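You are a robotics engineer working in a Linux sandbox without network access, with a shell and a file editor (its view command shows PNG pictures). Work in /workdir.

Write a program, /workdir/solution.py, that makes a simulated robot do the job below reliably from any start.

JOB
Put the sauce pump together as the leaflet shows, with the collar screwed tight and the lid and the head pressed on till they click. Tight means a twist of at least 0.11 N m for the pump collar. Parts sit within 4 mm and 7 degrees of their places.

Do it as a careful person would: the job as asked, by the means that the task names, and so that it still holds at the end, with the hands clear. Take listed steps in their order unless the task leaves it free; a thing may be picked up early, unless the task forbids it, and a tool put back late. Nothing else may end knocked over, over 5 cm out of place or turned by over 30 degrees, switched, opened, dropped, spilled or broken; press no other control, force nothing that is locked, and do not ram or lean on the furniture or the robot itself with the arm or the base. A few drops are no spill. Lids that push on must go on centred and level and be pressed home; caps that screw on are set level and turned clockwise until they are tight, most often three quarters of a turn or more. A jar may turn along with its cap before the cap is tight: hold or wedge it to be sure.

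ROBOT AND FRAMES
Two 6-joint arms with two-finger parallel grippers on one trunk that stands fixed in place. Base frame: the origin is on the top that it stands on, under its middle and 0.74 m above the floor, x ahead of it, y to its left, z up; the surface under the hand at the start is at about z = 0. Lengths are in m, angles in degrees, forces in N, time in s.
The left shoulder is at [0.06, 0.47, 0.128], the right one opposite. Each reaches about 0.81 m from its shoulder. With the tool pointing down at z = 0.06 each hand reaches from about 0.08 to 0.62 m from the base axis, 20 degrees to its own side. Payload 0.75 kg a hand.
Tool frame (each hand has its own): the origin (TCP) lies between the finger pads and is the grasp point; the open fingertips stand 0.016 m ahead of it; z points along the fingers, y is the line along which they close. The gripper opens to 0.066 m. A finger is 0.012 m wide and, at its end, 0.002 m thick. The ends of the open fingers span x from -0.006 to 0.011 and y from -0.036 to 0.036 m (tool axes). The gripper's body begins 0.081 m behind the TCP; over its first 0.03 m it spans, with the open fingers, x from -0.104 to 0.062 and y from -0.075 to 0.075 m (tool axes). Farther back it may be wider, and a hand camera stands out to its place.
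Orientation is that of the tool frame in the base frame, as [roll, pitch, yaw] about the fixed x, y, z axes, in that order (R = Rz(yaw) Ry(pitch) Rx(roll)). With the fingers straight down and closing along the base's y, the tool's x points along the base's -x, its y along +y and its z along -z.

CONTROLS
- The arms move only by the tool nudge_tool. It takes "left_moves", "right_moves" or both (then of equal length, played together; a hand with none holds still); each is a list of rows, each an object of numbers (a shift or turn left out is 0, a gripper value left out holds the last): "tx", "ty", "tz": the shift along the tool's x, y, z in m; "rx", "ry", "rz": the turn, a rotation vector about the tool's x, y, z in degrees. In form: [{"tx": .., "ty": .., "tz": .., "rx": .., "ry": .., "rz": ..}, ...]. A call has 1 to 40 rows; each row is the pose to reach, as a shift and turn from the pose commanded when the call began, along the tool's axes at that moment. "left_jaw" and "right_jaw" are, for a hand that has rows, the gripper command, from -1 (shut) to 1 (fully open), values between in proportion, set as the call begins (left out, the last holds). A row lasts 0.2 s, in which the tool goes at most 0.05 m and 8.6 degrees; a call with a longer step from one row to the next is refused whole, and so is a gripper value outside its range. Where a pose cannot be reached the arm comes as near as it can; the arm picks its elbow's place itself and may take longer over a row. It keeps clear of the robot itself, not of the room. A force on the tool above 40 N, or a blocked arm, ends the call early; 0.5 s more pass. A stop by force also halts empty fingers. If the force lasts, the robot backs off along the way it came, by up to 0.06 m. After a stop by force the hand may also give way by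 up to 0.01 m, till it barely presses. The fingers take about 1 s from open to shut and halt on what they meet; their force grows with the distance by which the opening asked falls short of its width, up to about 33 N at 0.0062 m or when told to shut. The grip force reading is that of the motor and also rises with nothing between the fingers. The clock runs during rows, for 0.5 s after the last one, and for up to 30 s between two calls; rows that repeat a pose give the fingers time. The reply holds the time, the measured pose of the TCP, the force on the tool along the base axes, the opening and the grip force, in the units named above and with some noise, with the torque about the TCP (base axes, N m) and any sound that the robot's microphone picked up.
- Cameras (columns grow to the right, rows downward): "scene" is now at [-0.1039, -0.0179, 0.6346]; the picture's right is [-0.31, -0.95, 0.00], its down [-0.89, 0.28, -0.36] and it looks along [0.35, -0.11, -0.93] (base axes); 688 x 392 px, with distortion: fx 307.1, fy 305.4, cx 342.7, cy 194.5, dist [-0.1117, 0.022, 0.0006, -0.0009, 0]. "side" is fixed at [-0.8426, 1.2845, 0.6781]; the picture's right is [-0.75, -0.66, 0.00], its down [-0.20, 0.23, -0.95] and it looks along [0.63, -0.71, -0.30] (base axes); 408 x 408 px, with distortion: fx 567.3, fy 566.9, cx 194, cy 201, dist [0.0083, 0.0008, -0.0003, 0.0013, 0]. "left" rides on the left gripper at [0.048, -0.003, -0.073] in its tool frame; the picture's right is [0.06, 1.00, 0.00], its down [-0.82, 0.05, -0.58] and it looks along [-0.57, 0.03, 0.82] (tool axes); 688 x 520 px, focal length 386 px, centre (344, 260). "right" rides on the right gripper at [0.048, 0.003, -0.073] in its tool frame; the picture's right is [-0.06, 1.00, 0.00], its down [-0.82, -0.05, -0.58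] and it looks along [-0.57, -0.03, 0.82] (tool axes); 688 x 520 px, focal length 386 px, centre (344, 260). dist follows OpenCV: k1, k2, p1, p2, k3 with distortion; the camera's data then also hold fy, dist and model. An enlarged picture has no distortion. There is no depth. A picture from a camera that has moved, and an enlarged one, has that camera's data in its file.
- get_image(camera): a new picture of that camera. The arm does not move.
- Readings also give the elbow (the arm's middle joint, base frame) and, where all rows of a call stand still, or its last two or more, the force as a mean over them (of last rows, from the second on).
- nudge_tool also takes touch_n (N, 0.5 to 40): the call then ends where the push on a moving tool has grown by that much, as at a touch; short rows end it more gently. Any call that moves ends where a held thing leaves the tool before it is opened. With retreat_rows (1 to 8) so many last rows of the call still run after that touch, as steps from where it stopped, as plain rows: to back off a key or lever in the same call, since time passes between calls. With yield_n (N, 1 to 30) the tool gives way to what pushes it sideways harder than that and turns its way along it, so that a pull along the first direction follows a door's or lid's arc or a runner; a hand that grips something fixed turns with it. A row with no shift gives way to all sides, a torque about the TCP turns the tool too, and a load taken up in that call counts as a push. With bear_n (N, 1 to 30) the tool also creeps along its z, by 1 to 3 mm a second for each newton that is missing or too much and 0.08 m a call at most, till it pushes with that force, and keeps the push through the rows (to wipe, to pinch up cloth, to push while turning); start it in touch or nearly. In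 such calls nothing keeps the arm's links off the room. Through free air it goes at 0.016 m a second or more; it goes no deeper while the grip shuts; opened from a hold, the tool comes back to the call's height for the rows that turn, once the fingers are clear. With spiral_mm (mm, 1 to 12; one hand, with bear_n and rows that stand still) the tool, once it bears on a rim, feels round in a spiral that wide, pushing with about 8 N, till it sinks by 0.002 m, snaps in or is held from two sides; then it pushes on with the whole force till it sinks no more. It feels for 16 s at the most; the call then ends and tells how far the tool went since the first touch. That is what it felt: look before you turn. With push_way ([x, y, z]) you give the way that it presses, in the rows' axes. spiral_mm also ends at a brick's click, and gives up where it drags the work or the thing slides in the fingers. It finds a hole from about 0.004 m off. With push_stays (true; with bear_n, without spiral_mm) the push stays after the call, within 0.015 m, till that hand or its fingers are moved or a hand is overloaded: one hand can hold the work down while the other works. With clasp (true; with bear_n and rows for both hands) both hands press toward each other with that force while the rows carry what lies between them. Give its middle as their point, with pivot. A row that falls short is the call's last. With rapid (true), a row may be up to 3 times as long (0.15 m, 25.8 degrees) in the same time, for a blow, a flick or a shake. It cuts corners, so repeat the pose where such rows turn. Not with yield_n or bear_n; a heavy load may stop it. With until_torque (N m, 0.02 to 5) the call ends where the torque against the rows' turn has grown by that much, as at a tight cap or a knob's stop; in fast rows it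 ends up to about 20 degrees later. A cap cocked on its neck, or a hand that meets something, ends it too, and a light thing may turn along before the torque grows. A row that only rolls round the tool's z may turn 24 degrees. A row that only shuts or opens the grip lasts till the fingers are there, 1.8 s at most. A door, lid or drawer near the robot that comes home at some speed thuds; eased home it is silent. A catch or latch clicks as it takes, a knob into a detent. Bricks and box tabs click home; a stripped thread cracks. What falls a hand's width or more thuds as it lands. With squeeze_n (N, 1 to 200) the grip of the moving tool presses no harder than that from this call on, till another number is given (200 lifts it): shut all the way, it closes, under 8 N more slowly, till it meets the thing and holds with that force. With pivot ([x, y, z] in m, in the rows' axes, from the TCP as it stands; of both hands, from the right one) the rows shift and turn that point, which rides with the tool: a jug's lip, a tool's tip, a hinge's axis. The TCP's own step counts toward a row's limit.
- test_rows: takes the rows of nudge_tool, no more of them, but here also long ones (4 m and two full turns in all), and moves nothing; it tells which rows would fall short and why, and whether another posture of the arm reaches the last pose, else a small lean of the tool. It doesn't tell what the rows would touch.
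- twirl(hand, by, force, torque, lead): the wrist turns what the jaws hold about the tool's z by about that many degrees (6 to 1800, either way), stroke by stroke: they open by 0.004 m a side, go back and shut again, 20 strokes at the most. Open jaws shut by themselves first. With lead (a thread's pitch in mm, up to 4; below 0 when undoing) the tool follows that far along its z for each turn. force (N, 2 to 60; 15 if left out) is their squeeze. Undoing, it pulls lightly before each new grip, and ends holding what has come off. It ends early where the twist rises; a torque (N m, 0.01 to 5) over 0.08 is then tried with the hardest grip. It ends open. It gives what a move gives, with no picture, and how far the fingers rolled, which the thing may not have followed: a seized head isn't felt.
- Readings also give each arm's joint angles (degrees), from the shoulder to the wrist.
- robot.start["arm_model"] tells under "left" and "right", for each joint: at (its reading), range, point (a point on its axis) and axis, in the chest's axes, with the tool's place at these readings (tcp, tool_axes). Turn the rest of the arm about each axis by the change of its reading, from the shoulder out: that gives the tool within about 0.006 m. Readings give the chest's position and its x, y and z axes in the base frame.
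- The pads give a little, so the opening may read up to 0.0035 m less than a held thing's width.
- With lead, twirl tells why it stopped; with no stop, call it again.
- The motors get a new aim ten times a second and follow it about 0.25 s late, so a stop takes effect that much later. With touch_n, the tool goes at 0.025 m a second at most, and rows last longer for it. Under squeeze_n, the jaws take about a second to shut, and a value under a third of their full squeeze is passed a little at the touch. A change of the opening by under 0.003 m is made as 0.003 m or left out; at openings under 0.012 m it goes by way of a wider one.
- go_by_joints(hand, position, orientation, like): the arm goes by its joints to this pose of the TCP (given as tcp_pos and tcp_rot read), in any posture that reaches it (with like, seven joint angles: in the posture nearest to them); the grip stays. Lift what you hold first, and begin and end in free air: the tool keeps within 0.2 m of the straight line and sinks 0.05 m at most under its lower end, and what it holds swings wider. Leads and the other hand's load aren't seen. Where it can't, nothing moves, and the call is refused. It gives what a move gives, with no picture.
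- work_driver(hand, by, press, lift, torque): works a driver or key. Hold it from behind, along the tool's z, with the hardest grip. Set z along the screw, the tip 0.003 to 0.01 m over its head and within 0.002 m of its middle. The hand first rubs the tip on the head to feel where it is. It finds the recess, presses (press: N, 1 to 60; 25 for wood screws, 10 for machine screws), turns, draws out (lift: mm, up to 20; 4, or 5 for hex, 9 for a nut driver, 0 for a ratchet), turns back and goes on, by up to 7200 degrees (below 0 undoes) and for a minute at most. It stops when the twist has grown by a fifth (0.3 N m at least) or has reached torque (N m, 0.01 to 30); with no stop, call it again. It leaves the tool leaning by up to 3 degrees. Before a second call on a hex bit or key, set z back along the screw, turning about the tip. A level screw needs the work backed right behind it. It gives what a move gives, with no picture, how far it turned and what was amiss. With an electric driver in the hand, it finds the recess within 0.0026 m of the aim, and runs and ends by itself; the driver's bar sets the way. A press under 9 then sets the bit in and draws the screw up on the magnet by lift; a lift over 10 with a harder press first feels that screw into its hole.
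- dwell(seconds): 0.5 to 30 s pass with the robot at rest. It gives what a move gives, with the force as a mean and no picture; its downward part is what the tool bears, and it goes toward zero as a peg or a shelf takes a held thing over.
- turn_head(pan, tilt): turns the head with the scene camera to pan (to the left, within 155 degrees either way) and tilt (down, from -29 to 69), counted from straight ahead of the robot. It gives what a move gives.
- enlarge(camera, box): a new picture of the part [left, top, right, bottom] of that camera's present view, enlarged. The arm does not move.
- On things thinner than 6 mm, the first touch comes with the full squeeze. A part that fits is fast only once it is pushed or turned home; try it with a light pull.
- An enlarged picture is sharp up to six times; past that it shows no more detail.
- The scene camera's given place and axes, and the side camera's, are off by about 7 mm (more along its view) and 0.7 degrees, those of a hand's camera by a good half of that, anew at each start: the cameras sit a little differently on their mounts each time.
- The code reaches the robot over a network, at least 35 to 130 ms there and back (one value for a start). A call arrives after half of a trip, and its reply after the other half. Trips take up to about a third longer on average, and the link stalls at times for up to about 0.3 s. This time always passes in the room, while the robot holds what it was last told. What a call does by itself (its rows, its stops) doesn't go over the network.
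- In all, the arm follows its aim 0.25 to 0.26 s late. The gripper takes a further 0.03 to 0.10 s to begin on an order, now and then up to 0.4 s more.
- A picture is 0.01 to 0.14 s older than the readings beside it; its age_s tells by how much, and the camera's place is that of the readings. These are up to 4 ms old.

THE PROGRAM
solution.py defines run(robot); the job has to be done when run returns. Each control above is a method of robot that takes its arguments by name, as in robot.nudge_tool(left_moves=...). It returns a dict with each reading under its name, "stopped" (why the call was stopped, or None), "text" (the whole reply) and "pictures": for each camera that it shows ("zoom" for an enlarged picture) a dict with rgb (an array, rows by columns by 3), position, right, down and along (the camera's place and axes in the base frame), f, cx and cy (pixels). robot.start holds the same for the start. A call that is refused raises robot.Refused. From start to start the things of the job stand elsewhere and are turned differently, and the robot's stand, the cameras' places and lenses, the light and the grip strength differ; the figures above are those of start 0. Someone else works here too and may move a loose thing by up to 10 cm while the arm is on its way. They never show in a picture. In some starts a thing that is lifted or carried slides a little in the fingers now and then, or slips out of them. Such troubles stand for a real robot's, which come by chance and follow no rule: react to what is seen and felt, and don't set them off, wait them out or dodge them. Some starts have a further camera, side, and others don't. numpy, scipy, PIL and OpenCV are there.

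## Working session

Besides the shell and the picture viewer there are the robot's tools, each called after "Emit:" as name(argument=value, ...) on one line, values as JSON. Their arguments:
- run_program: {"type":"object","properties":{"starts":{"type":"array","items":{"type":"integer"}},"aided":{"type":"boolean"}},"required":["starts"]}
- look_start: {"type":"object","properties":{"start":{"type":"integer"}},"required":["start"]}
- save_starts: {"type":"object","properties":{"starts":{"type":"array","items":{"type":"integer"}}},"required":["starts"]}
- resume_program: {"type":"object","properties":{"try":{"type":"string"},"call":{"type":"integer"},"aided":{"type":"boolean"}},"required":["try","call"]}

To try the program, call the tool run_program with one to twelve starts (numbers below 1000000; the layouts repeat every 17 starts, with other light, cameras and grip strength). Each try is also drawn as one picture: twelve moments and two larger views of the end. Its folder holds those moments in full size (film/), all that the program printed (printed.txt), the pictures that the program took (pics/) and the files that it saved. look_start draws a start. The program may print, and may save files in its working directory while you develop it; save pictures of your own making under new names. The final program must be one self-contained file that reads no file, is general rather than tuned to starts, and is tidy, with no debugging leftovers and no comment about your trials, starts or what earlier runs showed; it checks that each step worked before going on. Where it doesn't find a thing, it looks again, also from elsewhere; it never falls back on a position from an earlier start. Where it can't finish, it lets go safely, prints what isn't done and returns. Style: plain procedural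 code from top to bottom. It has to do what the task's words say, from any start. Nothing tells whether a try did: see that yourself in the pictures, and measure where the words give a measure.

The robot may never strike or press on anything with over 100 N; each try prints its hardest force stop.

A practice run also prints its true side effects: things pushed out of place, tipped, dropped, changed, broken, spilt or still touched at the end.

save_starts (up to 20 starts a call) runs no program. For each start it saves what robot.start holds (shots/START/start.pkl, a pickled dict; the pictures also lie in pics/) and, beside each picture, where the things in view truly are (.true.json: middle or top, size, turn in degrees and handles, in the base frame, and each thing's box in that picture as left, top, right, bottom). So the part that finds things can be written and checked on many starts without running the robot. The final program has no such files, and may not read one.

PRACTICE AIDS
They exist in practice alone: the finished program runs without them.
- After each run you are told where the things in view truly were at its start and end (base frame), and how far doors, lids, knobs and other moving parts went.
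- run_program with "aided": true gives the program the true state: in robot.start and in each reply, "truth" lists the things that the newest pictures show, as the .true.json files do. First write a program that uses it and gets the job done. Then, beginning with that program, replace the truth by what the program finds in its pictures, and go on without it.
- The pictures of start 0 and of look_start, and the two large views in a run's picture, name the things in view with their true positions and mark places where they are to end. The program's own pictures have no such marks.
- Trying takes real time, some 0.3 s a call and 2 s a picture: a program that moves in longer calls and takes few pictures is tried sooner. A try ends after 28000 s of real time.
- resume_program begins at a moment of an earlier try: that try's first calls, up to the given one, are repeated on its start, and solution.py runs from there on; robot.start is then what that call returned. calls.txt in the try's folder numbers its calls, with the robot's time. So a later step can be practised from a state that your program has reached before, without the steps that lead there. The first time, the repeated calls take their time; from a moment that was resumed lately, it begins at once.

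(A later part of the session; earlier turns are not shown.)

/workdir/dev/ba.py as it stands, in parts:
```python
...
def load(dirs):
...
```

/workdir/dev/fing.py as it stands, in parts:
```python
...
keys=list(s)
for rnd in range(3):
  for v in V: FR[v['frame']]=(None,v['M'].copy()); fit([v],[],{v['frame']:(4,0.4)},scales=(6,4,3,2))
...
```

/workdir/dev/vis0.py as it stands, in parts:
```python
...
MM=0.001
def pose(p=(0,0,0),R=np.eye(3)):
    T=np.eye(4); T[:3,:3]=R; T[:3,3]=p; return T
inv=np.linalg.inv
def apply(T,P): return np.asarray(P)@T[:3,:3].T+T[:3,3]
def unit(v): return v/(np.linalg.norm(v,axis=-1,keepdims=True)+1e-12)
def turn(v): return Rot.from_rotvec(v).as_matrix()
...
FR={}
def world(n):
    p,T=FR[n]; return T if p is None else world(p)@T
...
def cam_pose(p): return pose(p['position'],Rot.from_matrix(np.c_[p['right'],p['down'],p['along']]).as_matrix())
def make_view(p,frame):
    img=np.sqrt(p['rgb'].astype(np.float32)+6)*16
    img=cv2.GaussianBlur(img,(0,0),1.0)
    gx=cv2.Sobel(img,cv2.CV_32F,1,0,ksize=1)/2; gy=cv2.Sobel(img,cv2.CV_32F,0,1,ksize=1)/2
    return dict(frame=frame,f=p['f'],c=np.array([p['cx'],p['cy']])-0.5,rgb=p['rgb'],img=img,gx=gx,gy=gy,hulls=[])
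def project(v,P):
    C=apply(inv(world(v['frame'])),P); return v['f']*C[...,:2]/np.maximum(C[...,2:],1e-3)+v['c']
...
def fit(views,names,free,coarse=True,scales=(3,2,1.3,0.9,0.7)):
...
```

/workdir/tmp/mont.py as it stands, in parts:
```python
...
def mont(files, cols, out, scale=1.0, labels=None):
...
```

```bash
cd /workdir; python3 dev/fing.py
```

```text
[(array([ 47.14,  -2.81, -73.81]), array([-28.05, -26.48,  83.72])), (array([ 48.33,   1.81, -71.68]), array([-26.9 , -28.53,  90.32])), (array([ 47.24,  -2.56, -73.88]), array([-28.02, -26.49,  83.63])), (array([ 47.63,   1.71, -71.69]), array([-26.83, -28.62,  90.27]))]
[[0.05959, -0.81645, -0.57433, 0.04766], [0.99822, 0.04872, 0.03431, -0.00277], [-3e-05, -0.57536, 0.8179, -0.07362], [0.0, 0.0, 0.0, 1.0]] [[-0.05987, -0.81648, -0.57425, 0.04772], [0.99821, -0.04901, -0.03438, 0.0026], [-7e-05, -0.57528, 0.81795, -0.07185], [0.0, 0.0, 0.0, 1.0]]
{'ax': 8.42, 'az': 20.17, 'bx': -3.26, 'bz': 20.27, 'cx': -14.39, 'dx': 23.33, 'oy': -3.66, 'ex': 23.18, 'ey': 13.95} 0.44189193132849347 0.2704435346207292
{'ax': 9.35, 'az': 16.61, 'bx': -0.99, 'bz': 16.65, 'cx': -10.5, 'dx': 23.12, 'oy': -4.04, 'ex': 22.85, 'ey': 11.3} 0.6515526426186781 0.3438695541812613
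{'ax': 9.6, 'az': 15.63, 'bx': -0.77, 'bz': 15.7, 'cx': -10.17, 'dx': 22.89, 'oy': -3.47, 'ex': 22.3, 'ey': 11.44} 0.6830107372021786 0.5723628190829886
[-0.18  0.02  1.1   0.21 -0.02 -0.15] [2.99 2.18 4.17 0.38 0.51 0.22] [ 0.19 -0.35 -1.1  -0.24  0.02  0.12] [2.41 1.95 3.61 0.36 0.43 0.16] [7.81 5.97 9.41 1.24 1.16 0.54]
1left [ 2.58 -1.16 -7.28  0.26  0.16 -0.37]
1right [ 1.6   5.97 -6.3  -1.24  0.13  0.16]
18left [ 0.18  0.46  7.05  0.01  0.34 -0.12]
18right [ 0.32  1.73  1.62 -0.68 -0.13  0.39]
```

View /workdir/tmp/a.png

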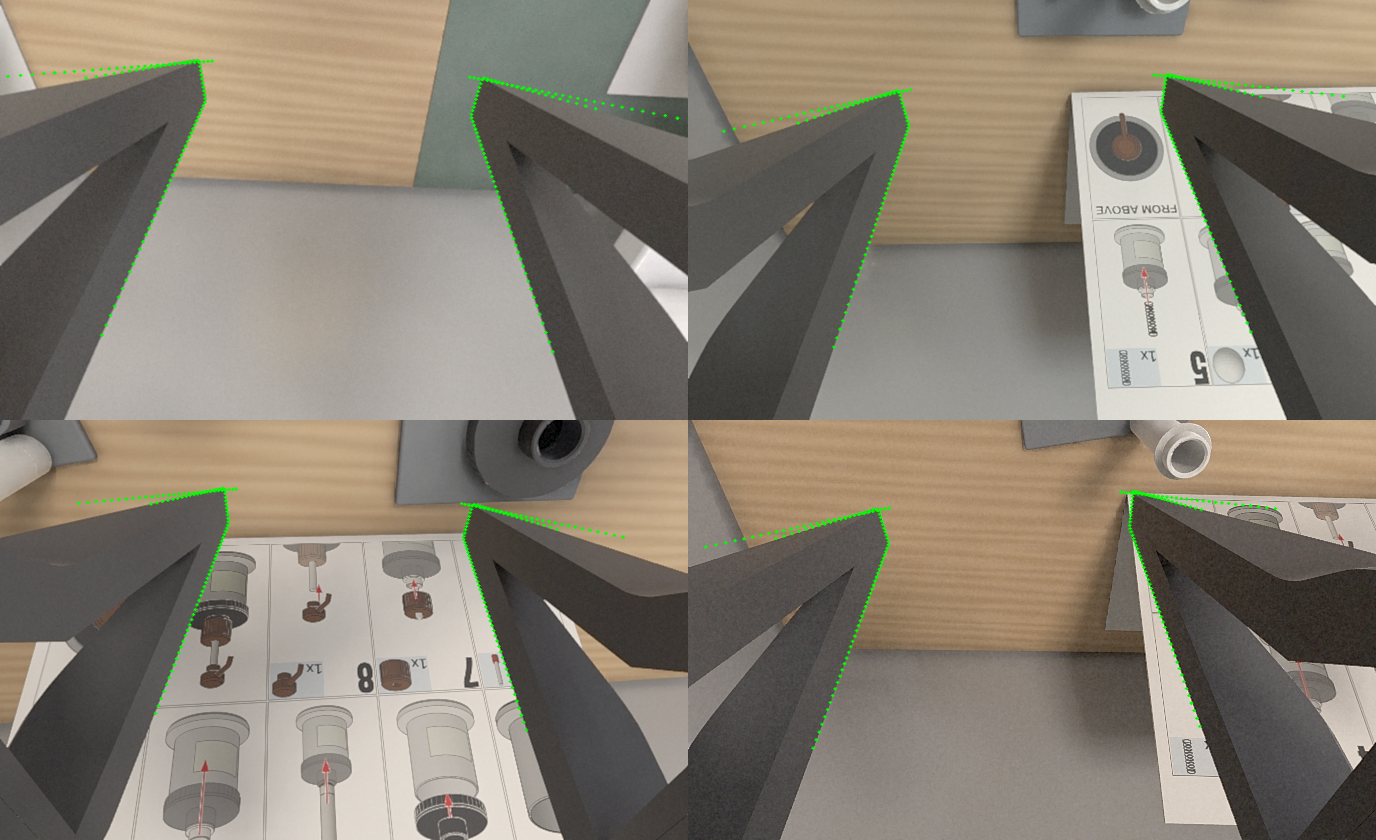

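```bash
cd /workdir; sed -i 's/^s=dict.*/s=dict(ax=9.6,az=15.7,bx=-0.8,bz=15.7,cx=-10.2,dx=12.,oy=1.5,ex=13.,ey=14.)/; s/print(\[ (V.*//' dev/fing.py; python3 dev/fing.py; cp tmp/a.png tmp/b.png
cat > dev/spr.py <<'EOF'
import sys; sys.path[:0]=['/workdir/dev','/workdir/tmp']
from vis0 import *; import vis0, base0, json; from mont import mont
from PIL import Image
np.set_printoptions(precision=2,suppress=True,linewidth=170)
def helix(s):
    t=np.linspace(0,s['n'],int(s['n']*16)); z=np.interp(t,[0,s['e'],s['n']-s['e'],s['n']],[s['z0'],s['z1'],75-s['z1'],75-s['z0']])-37.5; a=2*np.pi*(t-s['n']/2)*s['hand']
    return np.c_[s['R']*np.cos(a),s['R']*np.sin(a),z]*MM
s=dict(n=11,e=1,z0=0.8,z1=2.6,R=9.6,r=0.8,hand=1)
def mp(v,names,spacing=6,others=None):
    T=world('spring'); eye=apply(inv(T),world(v['frame'])[:3,3]); L=helix(s); C=(L[1:]+L[:-1])/2; D=np.diff(L,axis=0); n=unit(np.cross(D,eye-C))
    X=apply(T,np.r_[C+n*s['r']*MM,C-n*s['r']*MM]); D=np.r_[D,D]@T[:3,:3].T; p=project(v,X); t=unit(project(v,X+0.01*D)-p)
    return [dict(name='spring',X=X,p=p,n=t[:,::-1]*[1,-1])]
vis0.model_points=mp
def pic(f):
    p=json.load(open(f+'.json')); p['rgb']=np.array(Image.open(f+'.png').convert('RGB')); return p
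cases=[('runs/003_start0/pics/006_zoom',pose([0.083,-0.262,0.0105],turn([0,0,np.radians(1)])@turn([0,np.pi/2,0]))),('runs/003_start13/pics/006_zoom',pose([0.143,-0.141,0.0375]))]
V=[]
for k,(f,T) in enumerate(cases):
    p=pic(f); FR['c%d'%k]=(None,cam_pose(p)); V.append(make_view(p,'c%d'%k))
def score(full=True):
    out=[]
    for v,(f,T) in zip(V,cases):
        best=(0,)
        for ph in (np.arange(0,360,45) if full else [0]):
            FR['spring']=(None,T@pose(R=turn([0,0,np.radians(ph)])) if full else v['T'].copy())
            rows=fit([v],['spring'],{'spring':(6,3) if full else (2,4)},coarse=full); q=(rows[0]['q']*np.exp(-0.5*rows[0]['d']**2/0.8**2)).mean()
            if q>best[0]: best=(q,world('spring'))
        v['T']=best[1]; out.append(best[0])
    return np.array(out)
res=[]
for hand in (1,-1):
  for n in (10,11,12):
    s.update(n=n,hand=hand); q=score(); res.append((q.sum(),n,hand)); print(hand,n,q)
_,n,hand=max(res); s.update(n=n,hand=hand); q=score().sum()
for it in range(4):
  for k,d in dict(z0=0.3,z1=0.4,R=0.15,r=0.1,e=0.2,n=0.15).items():
    for sg in (1,-1):
        old=[v['T'] for v in V]; s[k]+=sg*d; q1=score(False).sum()
        if q1>q: q=q1
        else:
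            s[k]-=sg*d
            for v,T in zip(V,old): v['T']=T
print(s,q)
ims=[]
for v in V:
    FR['spring']=(None,v['T']); im=cv2.resize(v['rgb'][:,:,::-1],None,fx=3,fy=3,interpolation=cv2.INTER_CUBIC)
    for p in mp(v,[])[0]['p']: cv2.circle(im,tuple(int(a) for a in ((p+.5)*3-.5)*8),10,(0,255,0),-1,cv2.LINE_AA,3)
    ims.append(im[230:960,750:1350])
mont(ims+[cv2.imread('/workdir/tmp/b.png')[:420,:688]],3,'/workdir/tmp/a.png')
EOF
python3 dev/spr.py
```

```text
[[0.05959, -0.81645, -0.57433, 0.04766], [0.99822, 0.04872, 0.03431, -0.00277], [-3e-05, -0.57536, 0.8179, -0.07362], [0.0, 0.0, 0.0, 1.0]] [[-0.05987, -0.81648, -0.57425, 0.04772], [0.99821, -0.04901, -0.03438, 0.0026], [-7e-05, -0.57528, 0.81795, -0.07185], [0.0, 0.0, 0.0, 1.0]]
{'ax': 11.34, 'az': 15.55, 'bx': -0.72, 'bz': 15.83, 'cx': -10.18, 'dx': 9.27, 'oy': -3.76, 'ex': 18.78, 'ey': 0.87} 0.6450331275393476 0.42085277511776575
{'ax': 11.43, 'az': 15.44, 'bx': -0.74, 'bz': 15.74, 'cx': -10.18, 'dx': 9.38, 'oy': -4.03, 'ex': 18.75, 'ey': 0.86} 0.6491432560658249 0.5247394942364886
{'ax': 11.32, 'az': 15.46, 'bx': -0.74, 'bz': 15.73, 'cx': -10.18, 'dx': 9.53, 'oy': -3.86, 'ex': 18.78, 'ey': 0.81} 0.6539140085286317 0.5251795450722456
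[-0.18 -0.08  1.09  0.18 -0.01 -0.22] [3.34 2.13 3.96 0.38 0.26 0.18] [ 0.22 -0.36 -1.08 -0.24  0.01  0.12] [2.66 1.91 3.71 0.36 0.23 0.13] [8.64 5.78 9.11 1.24 0.62 0.59]
1left [ 2.42 -1.07 -7.47  0.24  0.32 -0.28]
1right [ 1.7   5.78 -6.24 -1.24  0.09 -0.02]
18left [ 0.69  0.53  7.98  0.01 -0.06 -0.05]
18right [ 0.45  1.67  1.77 -0.66 -0.24  0.33]
1 10 [0.31 0.46]
1 11 [0.45 0.45]
1 12 [0.31 0.44]
-1 10 [0.3  0.47]
-1 11 [0.35 0.44]
-1 12 [0.28 0.45]
{'n': 11.0, 'e': 1.0, 'z0': 1.1, 'z1': 2.6, 'R': 9.45, 'r': 0.7000000000000001, 'hand': 1} 0.9908481641689304
```

View /workdir/tmp/a.png

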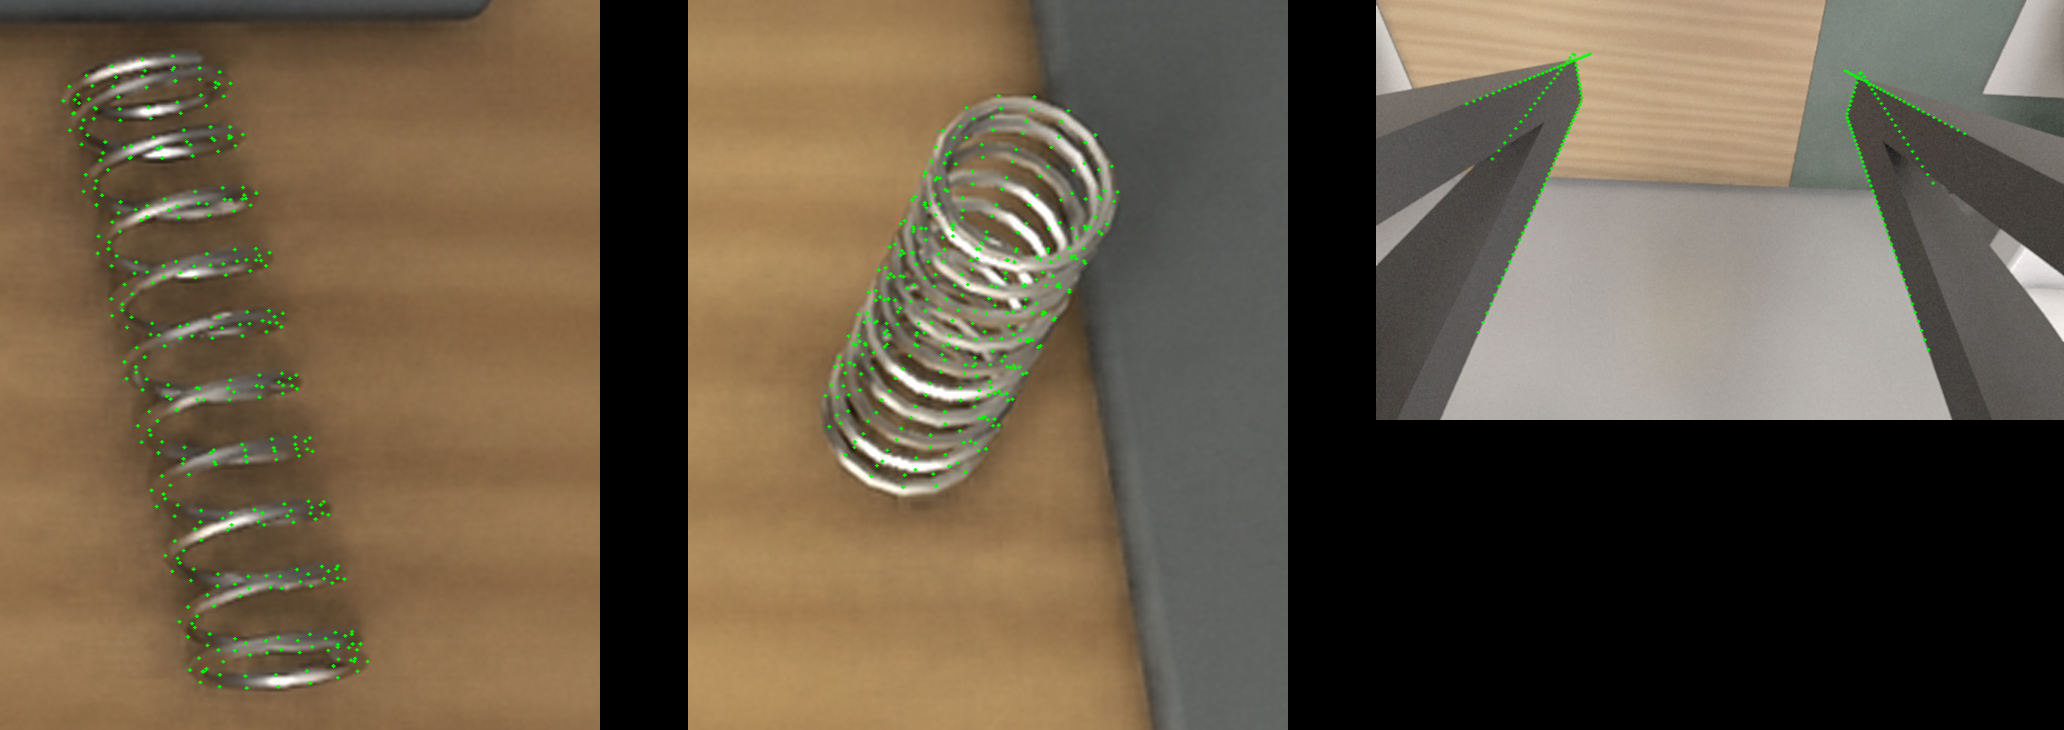

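```bash
cd /workdir; sed -i 's/^s=dict.*/s=dict(ax=9.6,az=15.7,bx=-0.8,bz=15.7,cx=-10.2,dx=17.5,oy=1.0,ex=17.5,ey=12.)/' dev/fing.py; sed -i 's/for rnd in range(3):/for rnd in range(1,3):/' dev/fing.py; python3 dev/fing.py | tail -n +2; python3 - <<'EOF'
import cv2
im=cv2.imread('/workdir/tmp/a.png'); cv2.imwrite('/workdir/tmp/a.png',im[420:])
EOF
```

```text
{'ax': 9.29, 'az': 15.6, 'bx': -0.8, 'bz': 15.68, 'cx': -10.21, 'dx': 19.15, 'oy': 1.28, 'ex': 19.52, 'ey': 11.84} 0.8759347854764056 0.7870687983754621
{'ax': 9.28, 'az': 15.6, 'bx': -0.8, 'bz': 15.68, 'cx': -10.21, 'dx': 19.16, 'oy': 1.3, 'ex': 19.52, 'ey': 11.84} 0.8771499545479627 0.7885994001461522
[-0.16  0.28  1.09  0.26 -0.04  0.03] [3.22 1.95 3.93 0.41 0.4  0.28] [ 0.18 -0.57 -1.09 -0.28  0.04 -0.02] [2.52 1.77 3.66 0.39 0.39 0.19] [8.28 4.91 9.06 1.42 1.03 0.84]
1left [ 2.61 -0.88 -7.33  0.29  0.13 -0.17]
1right [ 1.76  4.91 -6.28 -1.42  0.15 -0.56]
18left [ 0.44  0.52  7.69  0.01  0.17 -0.06]
18right [ 0.37  1.39  1.72 -0.73 -0.16  0.16]
```

View /workdir/tmp/a.png

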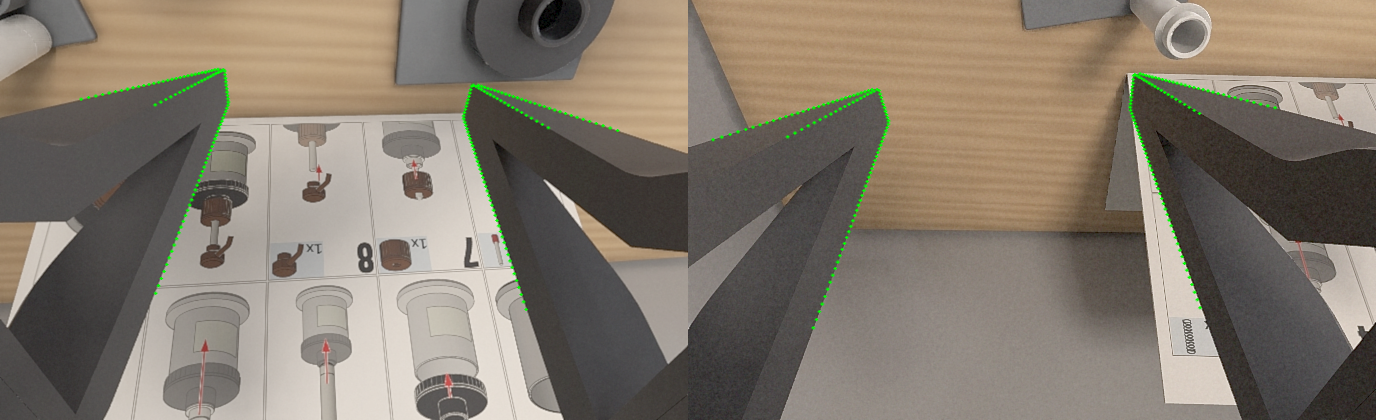

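```bash
cd /workdir; ls; ls dev runs; cat dev/base0.py
```

```text
dev
pics
runs
shots
solution.py
start0
tmp
dev:
ba.py
base0.py
err.py
err2.py
fing.py
spr.py
t1.py
vis0.py

runs:
002_start0
003_start0
003_start13
004_start13
005_start1
006_start1
006_start18
import numpy as np, cv2, pickle, time
from scipy.spatial.transform import Rotation as Rot
np.set_printoptions(precision=4, suppress=True, linewidth=160)
def T_of(p, R):
    T=np.eye(4); T[:3,:3]=R; T[:3,3]=p; return T
def read_pose(r, h):
    return T_of(r[h+'_tcp_pos'], Rot.from_euler('xyz', r[h+'_tcp_rot'], degrees=True).as_matrix())
def row_of(T0, T):
    D=np.linalg.inv(T0)@T
    rv=Rot.from_matrix(D[:3,:3]).as_rotvec(degrees=True)
    return dict(zip(('tx','ty','tz','rx','ry','rz'), map(float,[*D[:3,3],*rv])))
def between(A,B,step=0.03,turn=6.0):
    rv=Rot.from_matrix(A[:3,:3].T@B[:3,:3]).as_rotvec()
    n=int(max(1,np.ceil(np.linalg.norm(B[:3,3]-A[:3,3])/step),np.ceil(np.degrees(np.linalg.norm(rv))/turn)))
    return [T_of(A[:3,3]+(B[:3,3]-A[:3,3])*k/n, A[:3,:3]@Rot.from_rotvec(rv*k/n).as_matrix()) for k in range(1,n+1)]
def aim(p, az, tilt, roll=0):
    R=Rot.from_euler('ZYZ',[az,180-tilt,roll],degrees=True).as_matrix()
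    return T_of(p,R)
CMD={}
LOG=[]
def go(robot,h,T,hold=1,**kw):
    P=between(CMD[h],T)+[T]*hold
    while P:
        c,P=P[:40],P[40:]
        r=robot.nudge_tool(**{h+'_moves':[row_of(CMD[h],X) for X in c]},**kw)
        CMD[h]=c[-1]
    return r
SIDE={'left':1,'right':-1}
LO=np.radians([-175,-104,2,-175,-105,-175]); HI=np.radians([175,70,178,175,126,175])
def rz(a): c,s=np.cos(a),np.sin(a); return np.array([[c,-s,0],[s,c,0],[0,0,1]])
def ry(a): c,s=np.cos(a),np.sin(a); return np.array([[c,0,s],[0,1,0],[-s,0,c]])
def joints(r,h):
    q=np.radians(np.delete(r[h+'_joint angles'],2))
    return q*[-SIDE[h],1,1,-SIDE[h],1,-SIDE[h]]
def fk(h,q):
    S=np.array([0.06,0.47*SIDE[h],0.128])
    E=S+rz(q[0])@ry(q[1])@[0.06,0,0.3]
    F=rz(q[0])@ry(q[1]+q[2])
    W=E+0.3*F[:,2]
    R=F@rz(q[3])@ry(q[4])@rz(q[5])
    return T_of(W+0.2*R[:,2],R)
def ik(h,T):
    d=T[:3,3]-0.2*T[:3,2]-[0.06,0.47*SIDE[h],0.128]
    q1=np.arctan2(d[1],d[0]); L=np.linalg.norm(d); a=np.hypot(0.06,0.3)
    if L>a+0.3-0.003: return []
    up=np.arctan2(np.hypot(d[0],d[1]),d[2])
    q2=up-np.arccos((a*a+L*L-0.09)/(2*a*L))-np.arctan2(0.06,0.3)
    f=up+np.arccos((0.09+L*L-a*a)/(0.6*L))
    M=(rz(q1)@ry(f)).T@T[:3,:3]
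    out=[]
    for s in (1,-1):
        q=np.array([q1,q2,f-q2,np.arctan2(s*M[1,2],s*M[0,2]),s*np.arccos(np.clip(M[2,2],-1,1)),np.arctan2(s*M[2,1],-s*M[2,0])])
        if np.all(q>LO) and np.all(q<HI): out.append(q)
    return out
Q={}
def goq(robot,h,T,hold=1,**kw):
    q=[q for q in ik(h,T) if q[4]>0][0]
    n=2
    while True:
        P=[fk(h,Q[h]+(q-Q[h])*k/n) for k in range(n+1)]
        if all(len(between(A,B,0.04,8))==1 for A,B in zip(P,P[1:])) and np.abs(q-Q[h]).max()/n<np.radians(12): break
        n+=1
    P=P[1:]+[T]*hold
    while P:
        c,P=P[:40],P[40:]
        r=robot.nudge_tool(**{h+'_moves':[row_of(CMD[h],X) for X in c]},**kw)
        CMD[h]=c[-1]
    Q[h]=q
    e=np.degrees(joints(r,h)-q)
    if np.abs(e).max()>2 or r['stopped']: print('DEV',h,np.degrees(q).round(1),e.round(1),r['stopped'])
    return r
def proj(p, X):
    d=np.array(X)-p['position']
    c=np.array([d@p['right'],d@p['down'],d@p['along']])
    x,y=c[:2]/c[2]
    if 'dist' in p:
        k1,k2,p1,p2,k3=p['dist']; r2=x*x+y*y; s=1+k1*r2+k2*r2*r2
        x,y=x*s+2*p1*x*y+p2*(r2+2*x*x), y*s+p1*(r2+2*y*y)+2*p2*x*y
    return np.array([p['f']*x+p['cx'],p.get('fy',p['f'])*y+p['cy']])
def keep(tag,r,state=None):
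    LOG.append(dict(tag=tag,r=r,state=state,cmd={k:v.copy() for k,v in CMD.items()}))
def cam_aim(h,target,dist,az,tilt,roll=0):
    R=aim([0,0,0],az,tilt,roll)[:3,:3]
    c=np.array([0.048,0,-0.073]); a=np.array([-0.30,0,0.954])
    return T_of(np.array(target)-R@(c+a*dist),R)
```

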